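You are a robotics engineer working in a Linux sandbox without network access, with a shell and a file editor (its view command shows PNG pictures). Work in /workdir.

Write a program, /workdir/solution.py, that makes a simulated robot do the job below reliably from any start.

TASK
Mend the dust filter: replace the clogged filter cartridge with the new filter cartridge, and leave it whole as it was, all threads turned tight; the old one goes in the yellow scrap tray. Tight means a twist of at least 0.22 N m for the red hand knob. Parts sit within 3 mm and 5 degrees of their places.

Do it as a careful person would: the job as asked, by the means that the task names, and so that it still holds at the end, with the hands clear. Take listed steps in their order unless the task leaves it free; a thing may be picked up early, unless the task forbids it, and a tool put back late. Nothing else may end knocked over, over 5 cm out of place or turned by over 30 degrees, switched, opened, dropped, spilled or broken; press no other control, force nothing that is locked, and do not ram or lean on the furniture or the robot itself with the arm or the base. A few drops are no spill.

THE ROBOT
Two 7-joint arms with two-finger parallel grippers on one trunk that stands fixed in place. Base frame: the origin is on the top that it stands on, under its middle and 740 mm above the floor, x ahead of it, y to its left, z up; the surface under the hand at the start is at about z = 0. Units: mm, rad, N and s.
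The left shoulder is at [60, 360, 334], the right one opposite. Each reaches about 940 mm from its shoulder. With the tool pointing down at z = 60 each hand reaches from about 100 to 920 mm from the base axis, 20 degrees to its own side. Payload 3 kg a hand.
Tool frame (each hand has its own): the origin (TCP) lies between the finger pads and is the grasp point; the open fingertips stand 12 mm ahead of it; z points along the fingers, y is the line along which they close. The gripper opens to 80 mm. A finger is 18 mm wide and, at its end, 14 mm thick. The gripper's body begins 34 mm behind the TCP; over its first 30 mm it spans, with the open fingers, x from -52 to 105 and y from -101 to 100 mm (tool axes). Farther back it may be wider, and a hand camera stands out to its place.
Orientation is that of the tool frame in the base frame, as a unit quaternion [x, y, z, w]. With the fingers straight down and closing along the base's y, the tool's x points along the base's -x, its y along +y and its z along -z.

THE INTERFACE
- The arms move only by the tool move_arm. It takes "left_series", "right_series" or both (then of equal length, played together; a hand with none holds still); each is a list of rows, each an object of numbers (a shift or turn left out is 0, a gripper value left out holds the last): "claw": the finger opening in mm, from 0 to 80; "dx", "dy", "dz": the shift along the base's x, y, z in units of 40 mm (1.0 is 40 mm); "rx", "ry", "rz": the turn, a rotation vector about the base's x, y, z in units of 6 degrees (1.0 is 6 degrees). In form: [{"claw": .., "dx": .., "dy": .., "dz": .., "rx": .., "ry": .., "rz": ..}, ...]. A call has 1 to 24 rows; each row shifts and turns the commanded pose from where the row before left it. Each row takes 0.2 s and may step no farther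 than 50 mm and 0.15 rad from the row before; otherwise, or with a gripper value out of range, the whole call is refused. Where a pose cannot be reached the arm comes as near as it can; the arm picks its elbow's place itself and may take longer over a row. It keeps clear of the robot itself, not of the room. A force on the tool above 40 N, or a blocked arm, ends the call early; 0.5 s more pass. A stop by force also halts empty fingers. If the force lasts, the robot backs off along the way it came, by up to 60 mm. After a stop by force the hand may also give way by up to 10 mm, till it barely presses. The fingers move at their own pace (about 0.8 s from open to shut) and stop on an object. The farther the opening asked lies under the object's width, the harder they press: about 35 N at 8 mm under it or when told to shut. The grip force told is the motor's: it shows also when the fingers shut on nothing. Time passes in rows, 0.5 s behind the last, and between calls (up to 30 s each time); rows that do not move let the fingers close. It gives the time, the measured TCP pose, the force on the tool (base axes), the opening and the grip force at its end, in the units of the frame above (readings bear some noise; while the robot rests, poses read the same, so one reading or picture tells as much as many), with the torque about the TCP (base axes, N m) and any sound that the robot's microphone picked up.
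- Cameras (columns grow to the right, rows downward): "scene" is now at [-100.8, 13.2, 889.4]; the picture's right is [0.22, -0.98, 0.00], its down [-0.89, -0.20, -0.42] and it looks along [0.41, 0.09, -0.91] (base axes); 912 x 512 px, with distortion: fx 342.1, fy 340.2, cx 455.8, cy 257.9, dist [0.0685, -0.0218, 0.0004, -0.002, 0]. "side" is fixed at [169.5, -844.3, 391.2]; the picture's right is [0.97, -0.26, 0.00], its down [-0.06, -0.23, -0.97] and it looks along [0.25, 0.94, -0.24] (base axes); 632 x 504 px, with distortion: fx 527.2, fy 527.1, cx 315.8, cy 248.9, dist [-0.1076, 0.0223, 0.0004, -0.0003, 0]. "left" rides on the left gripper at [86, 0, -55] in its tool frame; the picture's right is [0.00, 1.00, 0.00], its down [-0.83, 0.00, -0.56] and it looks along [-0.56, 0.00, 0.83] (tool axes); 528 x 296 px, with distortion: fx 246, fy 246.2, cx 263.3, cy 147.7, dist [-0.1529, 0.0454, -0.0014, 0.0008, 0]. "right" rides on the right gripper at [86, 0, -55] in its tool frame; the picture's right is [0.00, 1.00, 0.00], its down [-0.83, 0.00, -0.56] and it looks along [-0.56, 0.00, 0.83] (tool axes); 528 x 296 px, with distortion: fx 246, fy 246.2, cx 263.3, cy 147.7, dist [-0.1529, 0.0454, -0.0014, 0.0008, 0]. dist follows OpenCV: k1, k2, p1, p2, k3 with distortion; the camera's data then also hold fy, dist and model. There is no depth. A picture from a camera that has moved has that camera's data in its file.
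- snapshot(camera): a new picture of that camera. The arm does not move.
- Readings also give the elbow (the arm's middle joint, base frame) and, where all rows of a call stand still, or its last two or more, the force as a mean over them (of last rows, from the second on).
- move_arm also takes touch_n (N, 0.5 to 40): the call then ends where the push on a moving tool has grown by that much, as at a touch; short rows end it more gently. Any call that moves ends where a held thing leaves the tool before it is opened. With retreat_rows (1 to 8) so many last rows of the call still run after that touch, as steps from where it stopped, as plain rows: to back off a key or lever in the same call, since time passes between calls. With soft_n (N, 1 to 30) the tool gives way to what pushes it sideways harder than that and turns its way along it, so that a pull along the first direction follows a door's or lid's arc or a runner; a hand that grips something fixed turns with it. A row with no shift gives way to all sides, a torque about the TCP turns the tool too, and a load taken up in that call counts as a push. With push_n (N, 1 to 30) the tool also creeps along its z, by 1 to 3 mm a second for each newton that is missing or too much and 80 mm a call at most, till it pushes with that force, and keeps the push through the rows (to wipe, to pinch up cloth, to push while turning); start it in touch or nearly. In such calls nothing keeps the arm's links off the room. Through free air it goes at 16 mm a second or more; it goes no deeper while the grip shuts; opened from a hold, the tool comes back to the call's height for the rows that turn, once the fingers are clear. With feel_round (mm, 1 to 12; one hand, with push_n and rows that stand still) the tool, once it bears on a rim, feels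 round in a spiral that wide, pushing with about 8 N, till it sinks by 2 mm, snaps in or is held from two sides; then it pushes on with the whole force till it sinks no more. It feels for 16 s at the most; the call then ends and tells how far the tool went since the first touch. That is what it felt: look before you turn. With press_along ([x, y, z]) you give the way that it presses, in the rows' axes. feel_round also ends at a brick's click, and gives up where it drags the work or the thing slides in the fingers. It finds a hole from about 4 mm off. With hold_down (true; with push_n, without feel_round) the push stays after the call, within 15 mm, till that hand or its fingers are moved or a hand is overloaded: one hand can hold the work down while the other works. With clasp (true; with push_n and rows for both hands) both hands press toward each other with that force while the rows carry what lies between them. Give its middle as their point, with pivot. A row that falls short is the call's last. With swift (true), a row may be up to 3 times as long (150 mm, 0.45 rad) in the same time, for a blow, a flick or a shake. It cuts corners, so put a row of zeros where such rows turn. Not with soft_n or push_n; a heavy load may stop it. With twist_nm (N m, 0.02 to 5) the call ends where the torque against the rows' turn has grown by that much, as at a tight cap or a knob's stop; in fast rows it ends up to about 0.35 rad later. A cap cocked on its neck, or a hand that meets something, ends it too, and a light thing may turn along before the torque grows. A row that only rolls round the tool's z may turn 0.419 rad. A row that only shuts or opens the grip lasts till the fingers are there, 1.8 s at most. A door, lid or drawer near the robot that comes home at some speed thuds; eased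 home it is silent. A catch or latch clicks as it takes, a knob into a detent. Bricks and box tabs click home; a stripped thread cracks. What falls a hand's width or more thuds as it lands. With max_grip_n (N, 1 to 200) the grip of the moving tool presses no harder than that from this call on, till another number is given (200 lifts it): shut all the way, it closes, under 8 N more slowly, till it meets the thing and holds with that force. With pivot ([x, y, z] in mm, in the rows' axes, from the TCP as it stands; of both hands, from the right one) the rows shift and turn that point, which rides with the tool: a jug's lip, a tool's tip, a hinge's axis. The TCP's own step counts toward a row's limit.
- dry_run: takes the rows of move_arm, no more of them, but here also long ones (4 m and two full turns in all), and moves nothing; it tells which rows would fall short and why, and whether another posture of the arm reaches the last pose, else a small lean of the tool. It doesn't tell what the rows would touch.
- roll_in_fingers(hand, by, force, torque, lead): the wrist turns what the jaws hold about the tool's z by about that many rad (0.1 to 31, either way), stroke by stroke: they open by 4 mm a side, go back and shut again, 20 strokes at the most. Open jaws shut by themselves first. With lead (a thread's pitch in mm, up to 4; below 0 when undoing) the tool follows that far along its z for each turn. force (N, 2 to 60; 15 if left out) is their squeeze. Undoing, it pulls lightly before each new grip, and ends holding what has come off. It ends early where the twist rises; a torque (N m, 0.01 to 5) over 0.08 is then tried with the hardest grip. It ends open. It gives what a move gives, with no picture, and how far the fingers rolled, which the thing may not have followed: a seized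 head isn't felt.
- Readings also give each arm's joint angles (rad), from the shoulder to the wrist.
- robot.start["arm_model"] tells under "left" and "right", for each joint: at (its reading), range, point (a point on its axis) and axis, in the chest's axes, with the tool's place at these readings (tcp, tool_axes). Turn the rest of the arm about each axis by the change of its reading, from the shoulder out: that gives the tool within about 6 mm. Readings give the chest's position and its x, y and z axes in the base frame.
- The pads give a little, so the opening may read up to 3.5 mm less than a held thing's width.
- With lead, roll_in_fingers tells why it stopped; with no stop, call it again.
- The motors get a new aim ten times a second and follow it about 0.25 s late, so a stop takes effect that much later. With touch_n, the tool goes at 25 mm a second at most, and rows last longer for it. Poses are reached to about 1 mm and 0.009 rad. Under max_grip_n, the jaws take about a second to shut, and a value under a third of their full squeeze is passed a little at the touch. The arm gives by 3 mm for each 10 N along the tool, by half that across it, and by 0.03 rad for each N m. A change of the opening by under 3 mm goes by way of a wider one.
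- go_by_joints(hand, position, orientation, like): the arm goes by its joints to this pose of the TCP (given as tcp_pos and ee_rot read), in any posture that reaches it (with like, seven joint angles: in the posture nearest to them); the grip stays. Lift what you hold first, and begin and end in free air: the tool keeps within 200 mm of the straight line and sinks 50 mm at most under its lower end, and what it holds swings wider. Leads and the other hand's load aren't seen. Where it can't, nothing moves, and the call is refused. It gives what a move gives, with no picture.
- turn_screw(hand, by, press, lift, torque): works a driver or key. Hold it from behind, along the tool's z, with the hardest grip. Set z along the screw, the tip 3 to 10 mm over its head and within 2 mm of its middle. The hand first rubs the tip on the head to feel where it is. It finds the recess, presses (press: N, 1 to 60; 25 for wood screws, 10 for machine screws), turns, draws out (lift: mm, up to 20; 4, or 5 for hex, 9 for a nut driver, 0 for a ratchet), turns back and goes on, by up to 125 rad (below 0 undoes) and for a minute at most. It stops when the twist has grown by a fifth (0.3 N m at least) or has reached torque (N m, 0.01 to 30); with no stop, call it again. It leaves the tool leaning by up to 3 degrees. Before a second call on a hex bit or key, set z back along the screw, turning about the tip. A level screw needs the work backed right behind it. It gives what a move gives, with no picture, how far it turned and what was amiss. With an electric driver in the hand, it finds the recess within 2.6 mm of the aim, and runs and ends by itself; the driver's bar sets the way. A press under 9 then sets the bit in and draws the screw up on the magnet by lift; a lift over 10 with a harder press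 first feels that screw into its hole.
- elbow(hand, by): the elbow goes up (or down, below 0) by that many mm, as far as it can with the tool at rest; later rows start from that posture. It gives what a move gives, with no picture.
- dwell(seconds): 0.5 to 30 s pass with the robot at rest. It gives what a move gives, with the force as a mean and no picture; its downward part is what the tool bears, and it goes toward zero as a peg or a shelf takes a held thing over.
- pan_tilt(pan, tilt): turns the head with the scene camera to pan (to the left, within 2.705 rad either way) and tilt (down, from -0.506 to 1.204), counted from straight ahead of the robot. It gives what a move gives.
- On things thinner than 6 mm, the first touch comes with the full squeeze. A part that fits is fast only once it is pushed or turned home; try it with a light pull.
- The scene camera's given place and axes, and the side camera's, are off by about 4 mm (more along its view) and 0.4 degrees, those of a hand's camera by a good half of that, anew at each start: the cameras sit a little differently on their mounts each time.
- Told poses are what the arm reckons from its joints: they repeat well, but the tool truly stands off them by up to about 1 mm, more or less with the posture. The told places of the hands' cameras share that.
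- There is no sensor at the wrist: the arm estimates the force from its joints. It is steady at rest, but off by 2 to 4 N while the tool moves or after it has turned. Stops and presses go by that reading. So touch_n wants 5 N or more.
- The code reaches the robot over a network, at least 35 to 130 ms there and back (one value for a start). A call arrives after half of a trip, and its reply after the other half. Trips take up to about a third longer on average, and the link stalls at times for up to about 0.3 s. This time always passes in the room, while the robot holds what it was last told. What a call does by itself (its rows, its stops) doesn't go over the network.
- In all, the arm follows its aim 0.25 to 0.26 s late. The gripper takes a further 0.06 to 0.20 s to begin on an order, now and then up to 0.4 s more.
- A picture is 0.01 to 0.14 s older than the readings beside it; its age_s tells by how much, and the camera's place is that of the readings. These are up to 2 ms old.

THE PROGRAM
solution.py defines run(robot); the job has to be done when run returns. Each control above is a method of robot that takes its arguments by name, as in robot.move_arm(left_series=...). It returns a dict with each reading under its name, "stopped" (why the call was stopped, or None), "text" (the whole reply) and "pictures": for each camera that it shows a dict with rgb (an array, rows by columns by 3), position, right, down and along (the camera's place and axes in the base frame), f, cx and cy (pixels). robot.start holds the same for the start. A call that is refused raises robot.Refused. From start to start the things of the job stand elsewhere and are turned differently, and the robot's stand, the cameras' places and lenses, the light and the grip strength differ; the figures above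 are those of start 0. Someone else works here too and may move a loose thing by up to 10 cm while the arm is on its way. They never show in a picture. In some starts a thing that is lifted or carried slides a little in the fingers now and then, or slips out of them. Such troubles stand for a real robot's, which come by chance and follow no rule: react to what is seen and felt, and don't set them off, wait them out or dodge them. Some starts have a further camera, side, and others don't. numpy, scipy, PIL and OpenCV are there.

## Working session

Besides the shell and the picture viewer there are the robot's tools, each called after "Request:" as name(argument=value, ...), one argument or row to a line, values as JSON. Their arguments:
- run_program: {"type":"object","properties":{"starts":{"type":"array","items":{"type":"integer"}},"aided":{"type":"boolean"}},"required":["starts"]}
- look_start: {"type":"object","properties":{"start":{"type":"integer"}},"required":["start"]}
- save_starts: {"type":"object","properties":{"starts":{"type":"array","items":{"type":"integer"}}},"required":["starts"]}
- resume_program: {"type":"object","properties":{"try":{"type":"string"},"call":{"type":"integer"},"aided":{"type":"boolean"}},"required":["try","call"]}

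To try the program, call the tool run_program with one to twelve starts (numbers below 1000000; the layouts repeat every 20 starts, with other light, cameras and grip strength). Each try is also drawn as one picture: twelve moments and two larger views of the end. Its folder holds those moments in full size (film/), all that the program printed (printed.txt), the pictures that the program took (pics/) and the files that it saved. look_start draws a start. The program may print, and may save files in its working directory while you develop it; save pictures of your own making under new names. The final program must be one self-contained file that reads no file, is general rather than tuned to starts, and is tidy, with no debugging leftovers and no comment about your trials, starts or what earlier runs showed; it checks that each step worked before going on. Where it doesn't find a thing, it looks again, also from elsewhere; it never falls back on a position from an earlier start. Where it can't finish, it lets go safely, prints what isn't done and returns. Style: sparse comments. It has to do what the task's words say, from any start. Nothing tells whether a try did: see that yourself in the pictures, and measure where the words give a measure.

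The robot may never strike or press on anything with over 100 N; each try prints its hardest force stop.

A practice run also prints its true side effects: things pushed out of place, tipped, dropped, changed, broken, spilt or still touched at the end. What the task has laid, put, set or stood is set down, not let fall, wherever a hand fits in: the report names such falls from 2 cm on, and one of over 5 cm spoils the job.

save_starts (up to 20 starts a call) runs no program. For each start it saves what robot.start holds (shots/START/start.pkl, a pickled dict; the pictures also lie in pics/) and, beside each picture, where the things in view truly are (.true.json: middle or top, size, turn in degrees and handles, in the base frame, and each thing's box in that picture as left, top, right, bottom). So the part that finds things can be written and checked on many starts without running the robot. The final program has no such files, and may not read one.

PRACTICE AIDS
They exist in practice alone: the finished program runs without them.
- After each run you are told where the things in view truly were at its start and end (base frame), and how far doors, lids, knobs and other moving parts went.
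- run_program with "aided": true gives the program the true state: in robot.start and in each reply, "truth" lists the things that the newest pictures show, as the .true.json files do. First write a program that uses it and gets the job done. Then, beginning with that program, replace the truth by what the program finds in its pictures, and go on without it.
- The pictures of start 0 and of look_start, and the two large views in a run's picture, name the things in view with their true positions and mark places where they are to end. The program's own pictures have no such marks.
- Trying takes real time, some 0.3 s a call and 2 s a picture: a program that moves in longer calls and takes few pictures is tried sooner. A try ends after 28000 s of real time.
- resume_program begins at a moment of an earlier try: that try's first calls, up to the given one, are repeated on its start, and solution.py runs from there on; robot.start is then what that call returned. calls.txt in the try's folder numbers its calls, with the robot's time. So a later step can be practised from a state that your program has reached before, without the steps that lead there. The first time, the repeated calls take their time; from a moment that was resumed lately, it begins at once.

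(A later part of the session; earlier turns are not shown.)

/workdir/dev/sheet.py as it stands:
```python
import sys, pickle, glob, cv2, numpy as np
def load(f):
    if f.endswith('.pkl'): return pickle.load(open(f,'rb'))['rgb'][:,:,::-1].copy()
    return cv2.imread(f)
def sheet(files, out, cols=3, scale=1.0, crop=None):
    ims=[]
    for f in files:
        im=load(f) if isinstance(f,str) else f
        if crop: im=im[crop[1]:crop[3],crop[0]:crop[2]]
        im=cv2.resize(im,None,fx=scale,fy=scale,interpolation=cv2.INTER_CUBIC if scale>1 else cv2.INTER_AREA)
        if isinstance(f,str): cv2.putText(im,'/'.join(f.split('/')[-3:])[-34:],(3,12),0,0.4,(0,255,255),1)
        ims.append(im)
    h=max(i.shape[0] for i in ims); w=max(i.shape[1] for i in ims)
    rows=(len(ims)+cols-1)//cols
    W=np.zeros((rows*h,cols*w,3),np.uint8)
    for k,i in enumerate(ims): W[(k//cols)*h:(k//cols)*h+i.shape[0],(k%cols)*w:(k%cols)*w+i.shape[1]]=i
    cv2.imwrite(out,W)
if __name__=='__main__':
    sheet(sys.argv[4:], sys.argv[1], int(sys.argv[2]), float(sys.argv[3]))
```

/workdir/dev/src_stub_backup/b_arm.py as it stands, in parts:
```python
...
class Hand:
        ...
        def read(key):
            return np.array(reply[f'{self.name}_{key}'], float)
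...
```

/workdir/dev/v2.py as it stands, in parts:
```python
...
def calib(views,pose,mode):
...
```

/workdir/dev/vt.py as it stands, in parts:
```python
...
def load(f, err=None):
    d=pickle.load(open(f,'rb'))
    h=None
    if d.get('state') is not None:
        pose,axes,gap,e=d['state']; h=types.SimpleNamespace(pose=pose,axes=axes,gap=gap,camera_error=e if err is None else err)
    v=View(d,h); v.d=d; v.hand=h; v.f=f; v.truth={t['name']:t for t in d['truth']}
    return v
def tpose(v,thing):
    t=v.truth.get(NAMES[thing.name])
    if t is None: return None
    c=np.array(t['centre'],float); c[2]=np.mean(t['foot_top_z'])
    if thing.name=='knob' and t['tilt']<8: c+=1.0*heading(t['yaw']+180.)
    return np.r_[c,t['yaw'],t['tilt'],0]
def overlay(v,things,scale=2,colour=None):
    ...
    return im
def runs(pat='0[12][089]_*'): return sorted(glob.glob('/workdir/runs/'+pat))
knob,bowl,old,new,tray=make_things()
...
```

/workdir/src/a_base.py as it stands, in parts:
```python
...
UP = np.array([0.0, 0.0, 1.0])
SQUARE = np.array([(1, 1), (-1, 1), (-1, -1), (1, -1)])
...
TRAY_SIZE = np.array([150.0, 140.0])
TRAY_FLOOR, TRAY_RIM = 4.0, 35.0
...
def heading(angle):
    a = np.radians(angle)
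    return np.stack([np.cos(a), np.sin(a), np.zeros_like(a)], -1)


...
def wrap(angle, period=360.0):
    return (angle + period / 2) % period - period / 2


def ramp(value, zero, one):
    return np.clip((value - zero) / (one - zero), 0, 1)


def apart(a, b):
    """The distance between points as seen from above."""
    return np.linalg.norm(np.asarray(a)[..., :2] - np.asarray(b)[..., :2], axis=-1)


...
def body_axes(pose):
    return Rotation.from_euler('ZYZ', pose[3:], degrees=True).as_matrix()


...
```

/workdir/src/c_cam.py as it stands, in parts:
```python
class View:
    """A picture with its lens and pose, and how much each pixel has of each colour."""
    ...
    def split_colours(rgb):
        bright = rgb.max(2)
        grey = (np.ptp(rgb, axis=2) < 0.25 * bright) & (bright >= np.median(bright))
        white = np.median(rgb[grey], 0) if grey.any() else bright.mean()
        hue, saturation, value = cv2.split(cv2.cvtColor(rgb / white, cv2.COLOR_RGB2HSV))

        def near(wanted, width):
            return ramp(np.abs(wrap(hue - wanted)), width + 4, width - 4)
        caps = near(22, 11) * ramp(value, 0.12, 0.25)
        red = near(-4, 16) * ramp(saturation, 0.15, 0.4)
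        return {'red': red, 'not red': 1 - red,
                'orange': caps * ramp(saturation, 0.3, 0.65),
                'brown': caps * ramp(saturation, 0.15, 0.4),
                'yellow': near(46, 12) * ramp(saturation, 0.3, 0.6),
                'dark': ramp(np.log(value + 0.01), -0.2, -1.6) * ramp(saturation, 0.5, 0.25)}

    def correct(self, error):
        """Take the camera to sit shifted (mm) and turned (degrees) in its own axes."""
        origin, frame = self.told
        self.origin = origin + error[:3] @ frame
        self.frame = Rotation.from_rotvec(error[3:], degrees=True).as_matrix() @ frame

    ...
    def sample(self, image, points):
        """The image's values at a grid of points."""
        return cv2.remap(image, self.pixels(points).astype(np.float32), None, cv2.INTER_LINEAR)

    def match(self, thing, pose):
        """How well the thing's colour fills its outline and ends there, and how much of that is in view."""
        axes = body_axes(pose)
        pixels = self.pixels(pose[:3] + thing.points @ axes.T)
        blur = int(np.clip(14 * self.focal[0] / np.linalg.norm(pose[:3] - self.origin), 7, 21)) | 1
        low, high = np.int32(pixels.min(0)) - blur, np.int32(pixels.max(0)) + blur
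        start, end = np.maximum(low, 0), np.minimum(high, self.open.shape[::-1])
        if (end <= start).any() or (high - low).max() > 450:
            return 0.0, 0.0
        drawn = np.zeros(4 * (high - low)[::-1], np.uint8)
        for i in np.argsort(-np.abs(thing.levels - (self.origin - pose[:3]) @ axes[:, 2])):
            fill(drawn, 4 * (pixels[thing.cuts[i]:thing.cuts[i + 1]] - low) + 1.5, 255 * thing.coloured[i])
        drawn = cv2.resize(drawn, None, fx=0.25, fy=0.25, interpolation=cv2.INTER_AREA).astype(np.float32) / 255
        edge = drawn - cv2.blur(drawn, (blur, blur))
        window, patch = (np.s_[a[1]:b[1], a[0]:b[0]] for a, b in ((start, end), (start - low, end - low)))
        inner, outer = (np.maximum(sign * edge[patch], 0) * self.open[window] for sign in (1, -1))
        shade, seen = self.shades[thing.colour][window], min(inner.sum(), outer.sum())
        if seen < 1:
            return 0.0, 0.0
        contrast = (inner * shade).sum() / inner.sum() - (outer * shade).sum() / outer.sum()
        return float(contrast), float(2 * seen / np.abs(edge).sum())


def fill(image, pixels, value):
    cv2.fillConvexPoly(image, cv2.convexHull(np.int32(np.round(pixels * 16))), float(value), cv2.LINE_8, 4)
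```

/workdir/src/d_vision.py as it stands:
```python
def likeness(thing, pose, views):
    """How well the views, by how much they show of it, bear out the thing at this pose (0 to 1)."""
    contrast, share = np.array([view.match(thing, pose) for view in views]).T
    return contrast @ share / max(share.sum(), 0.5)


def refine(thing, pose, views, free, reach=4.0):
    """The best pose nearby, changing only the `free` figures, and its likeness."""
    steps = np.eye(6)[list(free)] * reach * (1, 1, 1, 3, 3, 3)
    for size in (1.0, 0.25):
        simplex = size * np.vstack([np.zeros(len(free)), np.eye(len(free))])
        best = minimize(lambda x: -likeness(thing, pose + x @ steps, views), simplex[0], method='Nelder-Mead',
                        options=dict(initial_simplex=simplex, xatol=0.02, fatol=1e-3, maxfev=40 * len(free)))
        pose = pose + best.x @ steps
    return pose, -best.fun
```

```bash
cd /workdir/dev; sed -i "s/0\[12\]\[089\]_\*/0[12][09]_*/" vt.py; python3 - <<'E'
s=open('vt.py').read()
s=s.replace("return sorted(glob.glob('/workdir/runs/'+pat))","return [r for r in sorted(glob.glob('/workdir/runs/'+pat)) if '010_' not in r]")
open('vt.py','w').write(s)
E
time python3 v2.py
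```

```text
/019_start1 r [ 0.2  0.5  0.   1.8  1.3  1.3  0.1 -0.1  0. ] res 0.2 [0.86 0.86 0.84]
019_start10 r [-0.1  1.1 -0.2  1.1  1.1 -1.8 -0.   0.   0.1] res 0.4 [0.83 0.8  0.81]
019_start12 r [ 0.3  0.1 -0.1  0.8  2.6  0.5  0.1  0.   0.1] res 0.36 [0.84 0.82 0.85]
/019_start3 r [-0.2  0.4 -0.   0.1  2.9  1.6  0.2 -0.  -0. ] res 0.3 [0.86 0.78 0.82]
020_start20 r [-0.2 -0.9 -0.1  0.7  2.5  0.2  0.1 -0.1 -0.1] res 0.37 [0.84 0.78 0.84]
020_start22 r [-0.6 -0.3 -0.   0.8  0.7  0.2  0.  -0.   0. ] res 0.06 [0.82 0.74 0.74]
020_start24 r [-0.   1.4  0.  -1.1  0.5  0.4  0.   0.1  0. ] res 0.13 [0.85 0.79 0.82]
020_start25 r [-0.2  0.2  0.4 -1.2 -2.5  3.2  0.  -0.1 -0.1] res 0.51 [0.74 0.65 0.62]
020_start27 r [ 0.2 -0.1 -0.1 -0.3  1.3 -0.1  0.   0.1  0.1] res 0.42 [0.78 0.71 0.75]
020_start28 r [ 0.7  0.1  0.  -0.3  1.6  1.6  0.1 -0.  -0. ] res 0.27 [0.84 0.78 0.82]
020_start29 r [ 0.5 -0.   0.1  0.8 -0.4  0.8  0.   0.   0. ] res 0.29 [0.82 0.77 0.82]
020_start30 r [ 0.4  0.4 -0.1  0.3  0.6 -1.1 -0.  -0.  -0. ] res 0.18 [0.84 0.79 0.79]
020_start31 r [ 0.3 -0.3 -0.1  1.7  1.9 -0.2  0.1 -0.2 -0.1] res 0.38 [0.85 0.8  0.83]
020_start33 r [ 0.9 -0.4 -0.  -2.2  1.9  1.2  0.1  0.1 -0. ] res 0.21 [0.83 0.81 0.82]
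020_start34 r [ 0.7 -0.4  0.   1.9 -0.3  0.2 -0.  -0.1  0. ] res 0.03 [0.84 0.75 0.8 ]
020_start38 r [-0.4  0.5 -0.2  0.4  2.8 -1.1  0.1  0.   0. ] res 0.15 [0.77 0.66 0.66]
unit 16 mean [0.16 0.14] sd [0.42 0.56] min [-0.6  -0.87] max [0.92 1.39]
bowl m 16 mean [ 0.2  -0.2   0.47] sd [0.69 0.58 0.03] min [-1.12 -1.31  0.41] max [1.59 0.81 0.53]
new cartridge 17 mean [ 0.24 -0.08  0.77] sd [0.84 0.77 0.08] min [-1.16 -1.51  0.61] max [1.54 1.28 0.88]
bowl 18 mean [ 0.46 -0.15  0.6 ] sd [0.68 0.53 0.05] min [-1.09 -1.27  0.5 ] max [1.78 0.58 0.7 ]
knob 13 mean [ 0.39 -0.45  0.88] sd [0.52 0.6  0.04] min [-0.53 -1.68  0.82] max [1.41 0.53 0.93]
/019_start1 r [ 0.2  0.7  0.1  1.8  0.9  1.4  0.1 -0.1  0. ] res 0.21 [0.79 0.92 0.95]
019_start10 r [-0.1  1.2 -0.1  1.2  1.1 -0.2  0.   0.   0. ] res 0.22 [0.77 0.95 0.96]
019_start12 r [ 0.3  0.3 -0.1  0.7  2.3  0.5  0.1  0.   0. ] res 0.33 [0.76 0.89 0.95]
/019_start3 r [-0.   0.4  0.  -0.   2.8  2.1  0.2 -0.  -0. ] res 0.36 [0.86 0.94 0.97]
020_start20 r [-0.2 -0.7 -0.   0.9  2.3  1.4  0.1 -0.1 -0.1] res 0.35 [0.83 0.96 0.93]
020_start22 r [-0.5 -0.2 -0.   0.9  0.4  0.2  0.  -0.   0. ] res 0.13 [0.81 0.93 0.95]
020_start24 r [-0.   1.4  0.1 -1.1  0.4  1.9  0.1  0.  -0. ] res 0.26 [0.8  0.92 0.95]
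020_start25 r [-0.2 -0.1  0.5 -1.4 -2.3  4.8  0.1 -0.  -0.1] res 0.57 [0.71 0.75 0.84]
020_start27 r [ 0.2 -0.1 -0.  -0.2  1.   0.3  0.   0.1  0.1] res 0.52 [0.82 0.94 0.97]
020_start28 r [ 0.6  0.2  0.  -0.2  1.1  1.3  0.1 -0.1 -0.1] res 0.31 [0.82 0.94 0.95]
020_start29 r [ 0.5  0.   0.2  0.8 -0.6  2.2  0.1  0.   0. ] res 0.47 [0.79 0.88 0.88]
020_start30 r [ 0.5  0.4 -0.1  0.3  0.4 -0.7 -0.  -0.  -0. ] res 0.16 [0.87 0.95 0.95]
020_start31 r [ 0.3 -0.2 -0.   1.5  1.6  0.5  0.1 -0.2 -0.1] res 0.47 [0.78 0.92 0.9 ]
020_start33 r [ 1.  -0.2  0.  -2.3  1.5  1.7  0.1  0.1 -0. ] res 0.26 [0.83 0.95 0.95]
020_start34 r [ 0.9 -0.3  0.1  1.9 -0.5  0.7  0.  -0.   0. ] res 0.19 [0.82 0.93 0.93]
020_start38 r [-0.3  0.6 -0.3  0.3  2.6 -1.9  0.  -0.  -0. ] res 0.23 [0.89 0.91 0.96]
unit 16 mean [0.2  0.22] sd [0.42 0.55] min [-0.55 -0.67] max [0.98 1.45]
bowl m 16 mean [-0.08 -0.23  0.46] sd [0.71 0.6  0.04] min [-1.51 -1.37  0.39] max [1.32 0.74 0.54]
new cartridge 17 mean [-0.18  0.04  0.76] sd [0.78 0.81 0.08] min [-1.59 -1.68  0.6 ] max [0.98 1.41 0.86]
bowl 18 mean [ 0.14 -0.19  0.59] sd [0.75 0.57 0.06] min [-1.42 -1.4   0.48] max [1.67 0.83 0.7 ]
knob 13 mean [ 0.07 -0.45  0.87] sd [0.62 0.54 0.05] min [-0.93 -1.54  0.79] max [1.01 0.31 0.94]
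real	0m47.955s
user	0m46.719s
sys	0m1.264s
```

```bash
cd /workdir
cat >> src/d_vision.py <<'E'
def peaks(thing, views, level, allowed):
    """The places at this level where the views show most of the thing's colour."""
    x, y = np.meshgrid(np.arange(-200, 720, 5.0), np.arange(-620, 621, 5.0))
    grid = np.dstack([x, y, np.full_like(x, level)])
    colour = sum(view.sample(view.shades[thing.colour] * view.open, grid) for view in views)
    colour /= np.maximum(sum(view.sample(view.open, grid) for view in views), 1)
    size = np.abs(thing.points[:, :2]).max() / 5
    blob = cv2.GaussianBlur(colour, None, 0.6 * size) - cv2.GaussianBlur(colour, None, 1.4 * size)
    found = (blob == cv2.dilate(blob, np.ones((7, 7)))) & (blob > 0.02) & allowed(grid)
    return grid[found][np.argsort(-blob[found])[:4]]


def find(thing, views, stances, allowed):
    """The pose that fits the views best among the stances and allowed places, and its likeness."""
    best = (None, 0.0)
    for z, slant, roll in stances:
        lift = thing.levels[thing.coloured].max()
        spins = np.arange(0, 360, 30) if slant % 180 else np.linspace(0, thing.period, 7)[:6 if thing.period else 1]
        seeds = [np.r_[place - lift * body_axes([0, 0, 0, spin, slant, roll])[:, 2], spin, slant, roll]
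                 for place in peaks(thing, views, z + lift * math.cos(math.radians(slant)), allowed) for spin in spins]
        for seed in sorted(seeds, key=lambda pose: -likeness(thing, pose, views))[:3 if slant else 2]:
            found = refine(thing, seed, views, (0, 1, 3) if len(spins) > 1 else (0, 1), 6.0)
            if found[1] > best[1]:
                best = found
    return best


E
cat > dev/v3.py <<'E'
from vt import *
anywhere=lambda p: np.ones(p.shape[:-1],bool)
for run in runs():
    vs=[load(f) for f in sorted(glob.glob(run+'/s00[123].pkl'))]
    out=run[-8:]
    for use in (vs[:2],vs):
      for th,st in ((knob,[(160,0,0)]),(tray,tray.stances),(new,new.stances)):
        t=time.time(); p,s=find(th,use,st,anywhere)
        tp=next((q for q in (tpose(v,th) for v in vs) if q is not None),None)
        d=p-tp; out+=' | %s %4.1f %4.1f a%3.0f s%d q%.2f'%(th.name[:1],d[0],d[1],wrap(d[3],th.period or 1),p[4],s)
      out+=' %.1fs'%(time.time()-t)
    print(out)
E
cd dev; time python3 v3.py
```

```text
9_start1 | k -0.7 -1.1 a  4 s0 q0.65 | t -0.5  1.2 a  0 s0 q0.68 | n -0.4 -1.4 a  0 s0 q0.56 0.3s | k  0.5 -3.6 a -1 s0 q0.61 | t -0.1  0.8 a -0 s0 q0.48 | n  0.6 -1.4 a  0 s0 q0.51 0.4s
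_start10 | k  5.5  3.4 a -0 s0 q0.45 | t  6.6  1.5 a  1 s0 q0.44 | n  4.3  2.6 a  0 s0 q0.25 0.3s | k  5.1  3.4 a  1 s0 q0.40 | t  5.6  2.4 a  0 s0 q0.37 | n  1.5  5.6 a  0 s0 q0.29 0.3s
_start12 | k  0.4 -1.5 a  5 s0 q0.58 | t  2.3  0.3 a  0 s0 q0.61 | n -0.2 -2.0 a  0 s0 q0.45 0.3s | k -0.9 -0.8 a  3 s0 q0.46 | t  2.4  0.2 a  1 s0 q0.41 | n -0.1 -1.3 a  0 s0 q0.32 0.4s
9_start3 | k -0.4  1.0 a  4 s0 q0.55 | t  2.6  0.1 a  0 s0 q0.52 | n -1.9 -0.3 a  0 s0 q0.41 0.3s | k -2.1  0.3 a  2 s0 q0.38 | t  1.4  0.9 a -0 s0 q0.46 | n -2.9  1.3 a  0 s0 q0.28 0.4s
_start20 | k -1.1 -1.4 a  5 s0 q0.57 | t  1.8  0.1 a -0 s0 q0.57 | n -4.1 -2.0 a  0 s0 q0.35 0.2s | k -0.7 -1.1 a  5 s0 q0.46 | t  0.7  1.0 a  1 s0 q0.44 | n -0.1  5.3 a  0 s0 q0.31 0.5s
_start22 | k -1.4 -3.9 a -0 s0 q0.80 | t -0.6  0.8 a  0 s0 q0.56 | n -0.8 -3.7 a  0 s0 q0.51 0.3s | k -1.1 -3.8 a -0 s0 q0.63 | t -0.5  1.1 a  0 s0 q0.48 | n -0.3 -3.2 a  0 s0 q0.41 0.4s
_start24 | k  0.8  0.6 a -0 s0 q0.77 | t  1.5  0.9 a  1 s0 q0.48 | n  1.0  1.1 a  0 s0 q0.53 0.3s | k  0.8  0.6 a  1 s0 q0.53 | t  1.1 -0.5 a  3 s0 q0.40 | n  1.1 -2.0 a  0 s0 q0.38 0.4s
_start25 | k  2.9  6.0 a  1 s0 q0.64 | t  4.6  4.5 a -0 s0 q0.57 | n  3.5  3.0 a  0 s0 q0.40 0.3s | k  2.8  5.9 a  1 s0 q0.41 | t  4.0  4.6 a -0 s0 q0.42 | n  3.0  1.6 a  0 s0 q0.26 0.4s
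_start27 | k -1.3  0.2 a -0 s0 q0.64 | t -0.8  0.9 a -1 s0 q0.61 | n -1.0  1.5 a  0 s0 q0.35 0.2s | k -1.2 -1.3 a  1 s0 q0.62 | t -1.0  1.2 a -1 s0 q0.55 | n  0.8 -2.5 a  0 s0 q0.48 0.4s
_start28 | k -1.2  0.4 a -0 s0 q0.74 | t  1.4  7.9 a  0 s0 q0.73 | n -0.7  0.7 a  0 s0 q0.54 0.3s | k -1.2  0.4 a -0 s0 q0.49 | t  1.2  7.8 a  0 s0 q0.40 | n -1.1 -0.6 a  0 s0 q0.45 0.4s
_start29 | k  0.7  0.8 a -1 s0 q0.66 | t  2.6 -2.4 a -0 s0 q0.54 | n  1.1  0.6 a  0 s0 q0.50 0.3s | k  1.3  1.3 a -0 s0 q0.59 | t  6.5  4.3 a -0 s0 q0.47 | n  2.7  0.4 a  0 s0 q0.46 0.4s
_start30 | k  0.1  1.2 a -3 s0 q0.65 | t  0.5  2.4 a  0 s0 q0.60 | n  0.9  0.5 a  0 s0 q0.38 0.3s | k  0.8 -0.3 a -2 s0 q0.51 | t  7.9  1.3 a 90 s0 q0.31 | n  3.0 -3.5 a  0 s0 q0.36 0.5s
_start31 | k -2.8 -4.1 a  7 s0 q0.51 | t -1.4 -3.6 a  1 s0 q0.45 | n -5.7 -7.0 a  0 s0 q0.45 0.3s | k -2.7 -4.3 a  7 s0 q0.38 | t -4.8 -1.7 a  0 s0 q0.36 | n  1.6  6.4 a  0 s0 q0.23 0.4s
_start33 | k -2.0  2.2 a  4 s0 q0.71 | t -0.6 -0.3 a -0 s0 q0.62 | n -1.5  1.6 a  0 s0 q0.51 0.3s | k -1.5  1.6 a  1 s0 q0.65 | t -0.6 -0.2 a -0 s0 q0.41 | n -1.5  0.7 a  0 s0 q0.49 0.4s
_start34 | k  0.8 -5.5 a -1 s0 q0.50 | t -1.3 -4.3 a -0 s0 q0.50 | n -3.5 -9.8 a  0 s0 q0.31 0.3s | k  0.8 -5.7 a -4 s0 q0.53 | t -1.1 -3.9 a -0 s0 q0.50 | n  0.9 -7.6 a  0 s0 q0.35 0.5s
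_start38 | k  4.3  1.3 a  2 s0 q0.45 | t  5.9  0.3 a -0 s0 q0.45 | n -1.3  2.1 a  0 s0 q0.38 0.3s | k -3.1 -2.5 a -1 s0 q0.40 | t -4.5 -1.9 a -1 s0 q0.42 | n -1.0  1.4 a  0 s0 q0.27 0.4s
real	0m25.691s
user	0m25.057s
sys	0m0.246s
```

```bash
cd /workdir/dev; cat > v4.py <<'E'
from vt import *
ims=[]
fs=[]
for run in runs():
    for f in sorted(glob.glob(run+'/s*.pkl')):
        d=pickle.load(open(f,'rb'))
        if d['tag']=='slipped bowl' and d['cam']!='scene' and d['state'][0][2]>380: fs.append(f)
fs+=['/workdir/runs/020_start%d/s019.pkl'%k for k in (20,24,25,27,34,38)]
for f in fs[:12]:
    v=load(f); rgb=cv2.GaussianBlur(v.d['rgb'].astype(np.float32),None,1.0)
    bright=rgb.max(2); grey=(np.ptp(rgb,axis=2)<0.25*bright)&(bright>=np.median(bright)); c=rgb/np.median(rgb[grey],0)
    tint=1-2*c[...,2]/(c[...,0]+c[...,1]+1e-3)
    g=ramp(tint,0.01,0.07)*ramp(tint,0.3,0.18)
    ims+= [v.d['rgb'][:,:,::-1].copy(), np.dstack([(g*255).astype(np.uint8)]*3)]
sheet(ims,'/workdir/v/a.png',4,0.75)
E
python3 v4.py
```

```text
(no output)
```

View /workdir/v/a.png

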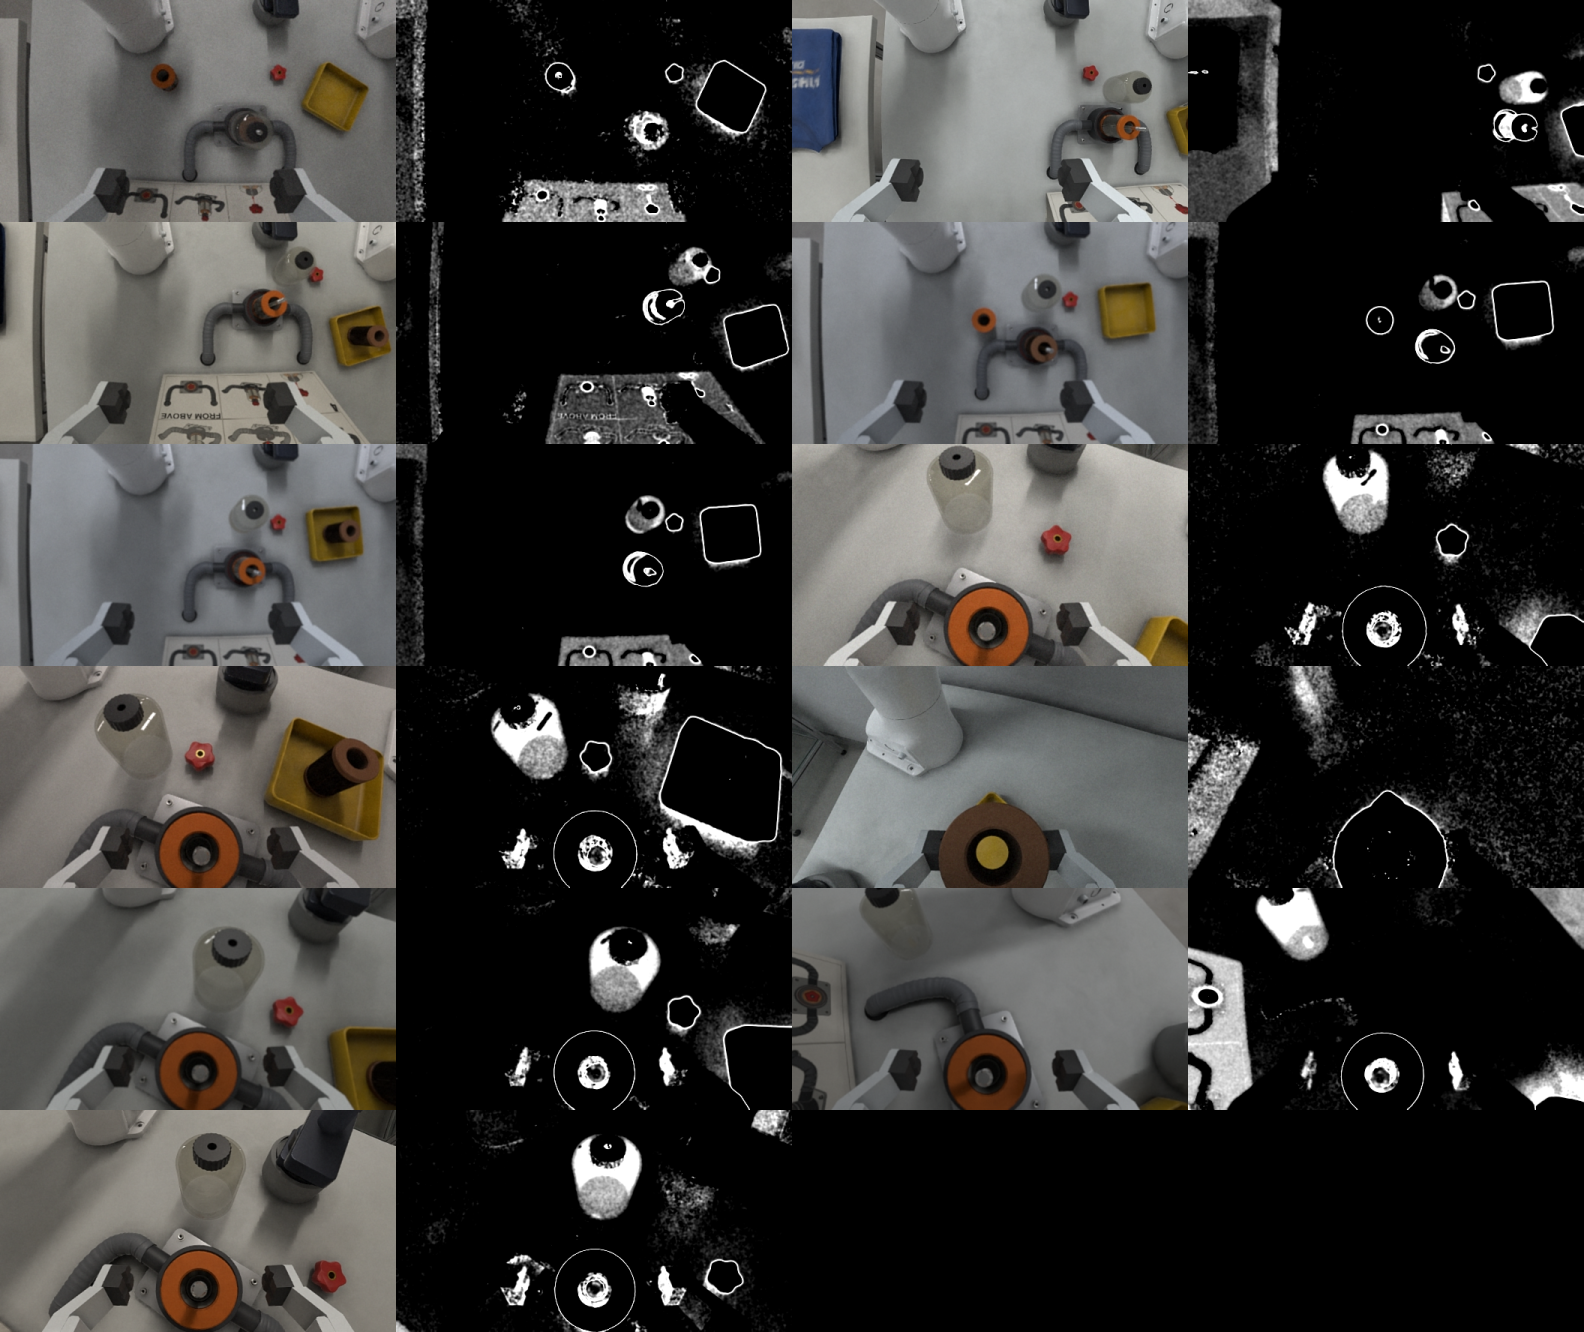

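```bash
cd /workdir; cat > src/a_things.py <<'E'
def lathe(*rings, centre=0):
    """Points round a convex body, from its (radius, height) rings."""
    return np.vstack([centre + r * heading(np.arange(0, 360, 12 if r > 12 else 30)) + z * UP for r, z in rings])


class Thing:
    """Something to be found in pictures, drawn as a stack of convex bodies (colour, points).

    Its pose is (x, y, z of its middle, spin, slant, roll): the axis slants toward the bearing spin.
    A stance is a (z, slant, roll) in which it can rest on the table.
    """

    def __init__(self, name, height, bodies, fallen=(), period=0):
        self.name, self.height, self.period = name, height, period
        self.stances = [(height / 2, 0, 0), *fallen]
        self.colours, solids = zip(*bodies)
        self.points = np.vstack(solids) - height / 2 * UP
        self.cuts = np.cumsum([0] + [len(solid) for solid in solids])
        self.levels = [solid[:, 2].mean() - height / 2 for solid in solids]
        self.pose = None

    def upright(self, foot, spin=0.0):
        return np.r_[foot + self.height / 2 * UP, spin, 0, 0]

    @property
    def axis(self):
        return body_axes(self.pose)[:, 2]

    @property
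    def foot(self):
        return self.pose[:3] - self.height / 2 * self.axis

    @property
    def spin(self):
        return self.pose[3]

    @property
    def slant(self):
        return self.pose[4]


class Part(Thing):
    """A part of the filter: gripped `grip` above its foot, which belongs `seat` above the table."""

    def __init__(self, *looks, grip, width, seat, lean, balls):
        super().__init__(*looks)
        self.grip, self.width, self.seat, self.lean = grip, width, seat, lean
        self.balls = np.array(balls, float)
        self.mounted = False

    def spheres(self, foot, axis=UP):
        return np.c_[foot + self.balls[:, :1] * axis, self.balls[:, 1]]


def make_things():
    lobes = [('red', lathe((7.5, 10.5), (7.5, 23.5), centre=14.3 * heading(a))) for a in range(0, 360, 72)]
    knob = Part('knob', 24,
                [('red', lathe((17.3, 10), (17.3, 24))), ('red', lathe((10.5, 0), (10.5, 10))), *lobes,
                 (None, lathe((4.5, 0))), (None, lathe((6.2, 24)))],
                [(16, 44, 36), (19, 90, 36), (12, 180, 0)], 72,
                grip=16, width=41, seat=148, lean=0, balls=[(14, 23)])
    bowl = Part('bowl', 108,
                [('glass', lathe((40, 0), (40, 66), (37, 78), (30, 87), (19, 92))),
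                 ('dark', lathe((19.7, 92), (19.7, 108)))], [(40, 90, 0)],
                grip=108, width=39.6, seat=40, lean=30, balls=[(22, 44), (62, 44), (96, 23)])
    old, new = (Part(name, 75,
                     [(caps, lathe((28, 67), (28, 75))), (caps, lathe((28, 0), (28, 8))),
                      (None, lathe((26, 8), (26, 67))), (None, lathe((14, 0))), (None, lathe((14, 75)))],
                     [(28, 90, 0)], grip=64, width=55, seat=40, lean=55, balls=[(18, 32), (38, 30), (57, 32)])
                for name, caps in (('clogged cartridge', 'brown'), ('new cartridge', 'orange')))
    box = np.array([(*corner, z) for corner in SQUARE * TRAY_SIZE / 2 for z in (0, TRAY_RIM)])
    return knob, bowl, old, new, Thing('tray', TRAY_RIM, [('yellow', box)], period=180)


BRASS_RING = Thing('ring', 24, [('not red', lathe((6.2, 24)))])
COLLAR = Thing('collar', 108, [('dark', lathe((19.7, 92), (19.7, 108)))])


E
python3 - <<'E'
s=open('src/c_cam.py').read()
a=s.index("    def match(self"); b=s.index("def fill(")
s=s[:a]+'''    def match(self, thing, pose):
        """How well the thing's colours fill their outlines and end there, and how much of that is in view."""
        axes = body_axes(pose)
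        pixels = self.pixels(pose[:3] + thing.points @ axes.T)
        blur = int(np.clip(14 * self.focal[0] / np.linalg.norm(pose[:3] - self.origin), 7, 21)) | 1
        low, high = np.int32(pixels.min(0)) - blur, np.int32(pixels.max(0)) + blur
        start, end = np.maximum(low, 0), np.minimum(high, self.open.shape[::-1])
        if (end <= start).any() or (high - low).max() > 450:
            return 0.0, 0.0
        window, patch = (np.s_[a[1]:b[1], a[0]:b[0]] for a, b in ((start, end), (start - low, end - low)))
        order = np.argsort(-np.abs(thing.levels - (self.origin - pose[:3]) @ axes[:, 2]))
        results = []
        for colour in set(thing.colours) - {None}:
            drawn = np.zeros(3 * (high - low)[::-1], np.float32)
            for i in order:
                fill(drawn, 3 * (pixels[thing.cuts[i]:thing.cuts[i + 1]] - low) + 1, thing.colours[i] == colour)
            drawn = cv2.resize(drawn, tuple(high - low), interpolation=cv2.INTER_AREA)
            edge = drawn - cv2.blur(drawn, (blur, blur))
            inner, outer = (np.maximum(sign * edge[patch], 0) * self.open[window] for sign in (1, -1))
            inside, around = ((band * self.shades[colour][window]).sum() / (band.sum() + 1) for band in (inner, outer))
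            results.append((inside - around, 2 * min(inner.sum(), outer.sum()) / (np.abs(edge).sum() + 1)))
        return np.mean(results, 0)


'''+s[b:]
s=s.replace("""        red = near(-4""","""        soft = cv2.GaussianBlur(rgb / white, None, 1.0) + 0.01
        tint = 1 - 2 * soft[..., 2] / (soft[..., 0] + soft[..., 1])
        glass = ramp(tint, 0.01, 0.06) * ramp(cv2.dilate(tint, np.ones((5, 5))), 0.35, 0.2)
        red = near(-4""")
s=s.replace("'not red': 1 - red,\n","'not red': 1 - red, 'glass': glass,\n")
s=s.replace("white = np.median(rgb[grey], 0) if grey.any() else bright.mean()","white = np.float32(rgb[grey].mean(0) if grey.any() else bright.mean())")
open('src/c_cam.py','w').write(s)
s=open('src/d_vision.py').read()
s=s.replace("view.shades[thing.colour]","view.shades[thing.colours[0]]").replace("""        lift = thing.levels[thing.coloured].max()
""","").replace("    best = (None, 0.0)\n","    best, lift = (None, 0.0), thing.levels[0]\n")
open('src/d_vision.py','w').write(s)
s=open('dev/vt.py').read()
s=s.replace("thing.coloured[i])","thing.colours[i]==thing.colours[0])")
open('dev/vt.py','w').write(s)
E
cat > dev/v5.py <<'E'
from vt import *
import v2
ims=[];E={}
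for run in runs():
    vs=[load(f) for f in sorted(glob.glob(run+'/s*.pkl'))]
    cv=[v for v in vs if v.d['tag']=='calib']
    p=tpose(cv[0],bowl); p[2]=160; p[3]=-90
    x,r,qs=v2.calib(cv,p,1); u=p[:3]+x[:3]; u[2]=0
    def allowed(g): return (g[...,0]<u[0]+135+0.5*g[...,2])&(apart(g,u)>45)
    for k,v in enumerate(vs):
        if v.d['cam']!=cv[0].d['cam']: continue
        v.correct(x[3:]); p=tpose(v,bowl)
        if v.d['tag']=='approach bowl':
            for th in (bowl,COLLAR):
                q,s=refine(th,p,[v],(0,1)); d=q[:3]-p[:3]; y=v.hand.pose[3]
                E.setdefault(th.name+(' m' if p[2]>70 else ''),[]).append((d@heading(y),d@heading(y+90),s))
        if v.d['tag']=='slipped bowl' and v.hand.pose[2]>380 or v.d['tag']=='released new cartridge' and len(ims)<9:
            t=time.time(); q,s=find(bowl,[v],bowl.stances,allowed)
            m=refine(bowl,bowl.upright(u+40*UP),[v],(0,1))
            print(v.f[-22:],v.d['tag'],None if p is None or q is None else np.round(q-p),round(s,2),'mounted',round(m[1],2),round(likeness(COLLAR,m[0],[v]),2),round(time.time()-t,1))
            ims.append(overlay(v,[(bowl,q)] if q is not None else [],1))
for k,e in E.items(): print(k,len(e),'mean',np.round(np.mean(e,0),2),'sd',np.round(np.std(e,0),2),'min',np.round(np.min(e,0),2),'max',np.round(np.max(e,0),2))
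sheet(ims[:12],'/workdir/v/a.png',3,1)
E
cd dev; sed -i "s/^ring=.*/ring=BRASS_RING/" v2.py; time python3 v5.py
```

```text
ns/019_start1/s019.pkl released new cartridge [-2.  0.  0. 95.  0.  0.] 0.4 mounted 0.07 0.16 0.4
s/019_start12/s019.pkl released new cartridge [  0.  -2.   0. 133.   0.   0.] 0.58 mounted 0.05 0.12 0.4
ns/019_start3/s019.pkl released new cartridge [-2.  1.  0. 39.  0.  0.] 0.44 mounted 0.04 0.11 0.4
s/020_start20/s019.pkl released new cartridge [-3. -2.  0. 89.  0.  0.] 0.43 mounted 0.05 0.12 0.4
s/020_start22/s024.pkl released new cartridge [-2. -1.  0. 92.  0.  0.] 0.4 mounted 0.04 0.12 0.4
s/020_start24/s019.pkl released new cartridge [-1. -1.  0. 85.  0.  0.] 0.42 mounted 0.06 0.14 0.4
s/020_start25/s012.pkl slipped bowl [-102. -155.  -54.  323.   90.    0.] 0.17 mounted 0.34 0.38 0.2
s/020_start25/s024.pkl released new cartridge [-2.  1.  0. 92.  0.  0.] 0.44 mounted 0.07 0.17 0.4
s/020_start27/s019.pkl released new cartridge [-1. -2.  0. 96.  0.  0.] 0.38 mounted 0.06 0.15 0.4
s/020_start28/s023.pkl slipped bowl [ 1.  2.  0. 86.  0.  0.] 0.5 mounted 0.11 0.12 0.2
s/020_start30/s023.pkl slipped bowl [  1.   1.   0. 100.   0.   0.] 0.4 mounted 0.09 0.04 0.2
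s/020_start33/s012.pkl slipped bowl [-1. -1.  0. 79.  0.  0.] 0.37 mounted 0.06 -0.13 0.2
s/020_start33/s030.pkl slipped bowl [ 13. -10. -14. 392.  90.   0.] 0.16 mounted 0.05 0.07 0.2
bowl m 16 mean [ 1.16 -0.31  0.41] sd [0.84 0.57 0.03] min [-0.3  -1.44  0.36] max [2.34 0.53 0.46]
collar m 16 mean [-0.19 -0.17  0.46] sd [0.68 0.57 0.04] min [-1.74 -1.43  0.38] max [0.98 0.79 0.53]
bowl 18 mean [ 0.23 -0.18  0.51] sd [0.77 0.55 0.03] min [-1.09 -1.25  0.44] max [1.58 0.77 0.55]
collar 18 mean [ 0.09 -0.15  0.58] sd [0.68 0.51 0.06] min [-1.58 -1.08  0.47] max [1.26 0.78 0.69]
real	0m30.155s
user	0m29.710s
sys	0m0.743s
```

View /workdir/v/a.png

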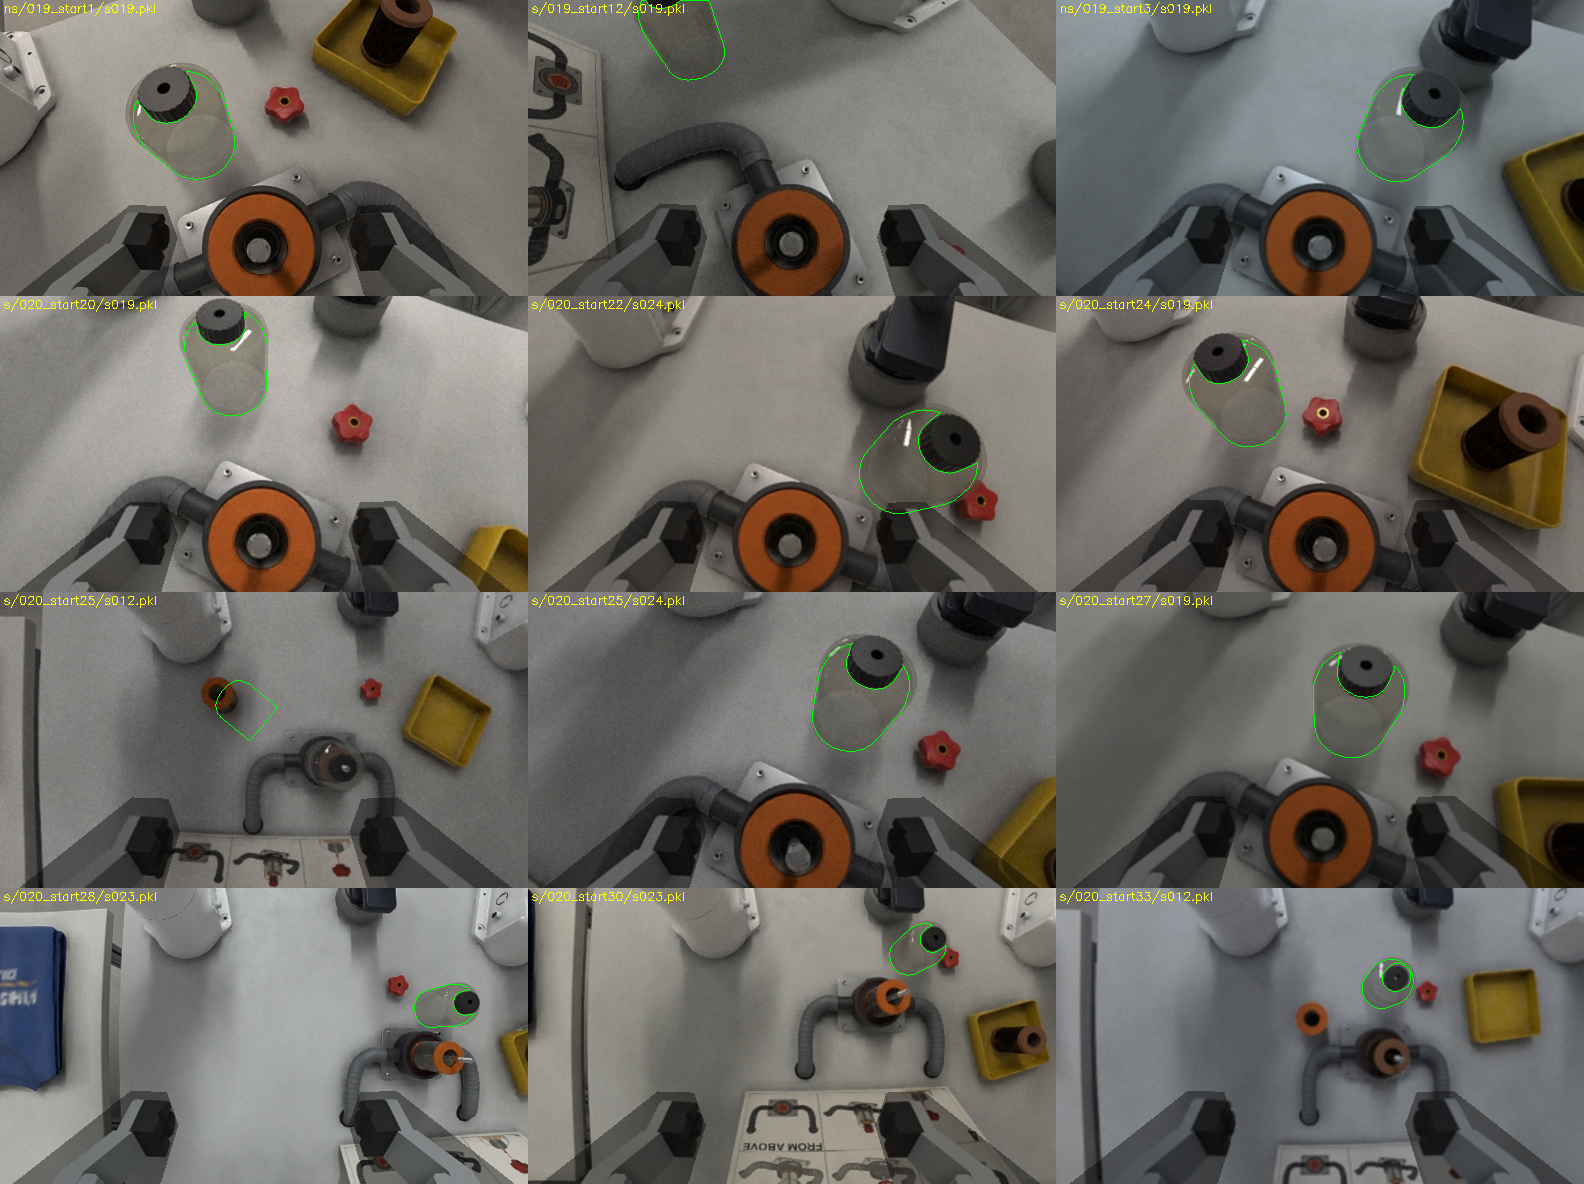

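```bash
cd /workdir/dev; cat > v6.py <<'E'
from vt import *
import v2
V=[]
for run in runs():
    vs=[load(f) for f in sorted(glob.glob(run+'/s*.pkl'))]
    cv=[v for v in vs if v.d['tag']=='calib']
    p=tpose(cv[0],bowl); p[2]=160; p[3]=-90
    x,r,qs=v2.calib(cv,p,1)
    for v in vs:
        if v.d['cam']==cv[0].d['cam'] and v.d['tag'] in('released new cartridge','held new cartridge'):
            v.correct(x[3:]); p=tpose(v,bowl)
            if p is None: continue
            q,s=refine(COLLAR,p,[v],(0,1))
            if s>0.4: V.append((v,q))
print(len(V))
def mk(x): return Thing('b',108,[('glass',lathe((x[0],0),(x[0],x[1]),(36,x[2]),(28,x[3]),(19,93))),('dark',lathe((x[4],x[5]),(x[4],108)))])
def f(x):
    t=mk(x); return -np.mean([v.match(t,q)[0] for v,q in V])
x0=np.array([40,72,85,91,19.7,92.])
r=minimize(f,x0,method='Nelder-Mead',options=dict(initial_simplex=x0+np.vstack([np.zeros(6),np.diag([1,5,3,2,.5,1.5])]),maxfev=200))
print(np.round(r.x,1),r.fun,f(x0))
v=load('/workdir/runs/020_start33/s030.pkl'); p=tpose(v,bowl); print(p, refine(mk(r.x),p,[v],(0,1)), peaks(bowl,[v],65,lambda g:g[...,0]<400))
sheet([overlay(v,[(mk(r.x),p)],1),overlay(v,[],1,'glass')]+[overlay(v,[(mk(r.x),q)],1) for v,q in V[:4]],'/workdir/v/a.png',3,1)
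E
time python3 v6.py
```

```text
20
[38.6 86.  88.  92.1 18.6 91.4] -0.5212012529373169 -0.44706708
[197. -79.  54. -73.   0.   0.] (array([194.05926514, -78.13830566,  54.        , -73.        ,
         0.        ,   0.        ]), np.float64(0.5239885449409485)) [[ 210.  -90.   65.]
 [ 330. -120.   65.]
 [ 315.  150.   65.]
 [  90.  295.   65.]]
real	0m25.745s
user	0m25.380s
sys	0m0.730s
```

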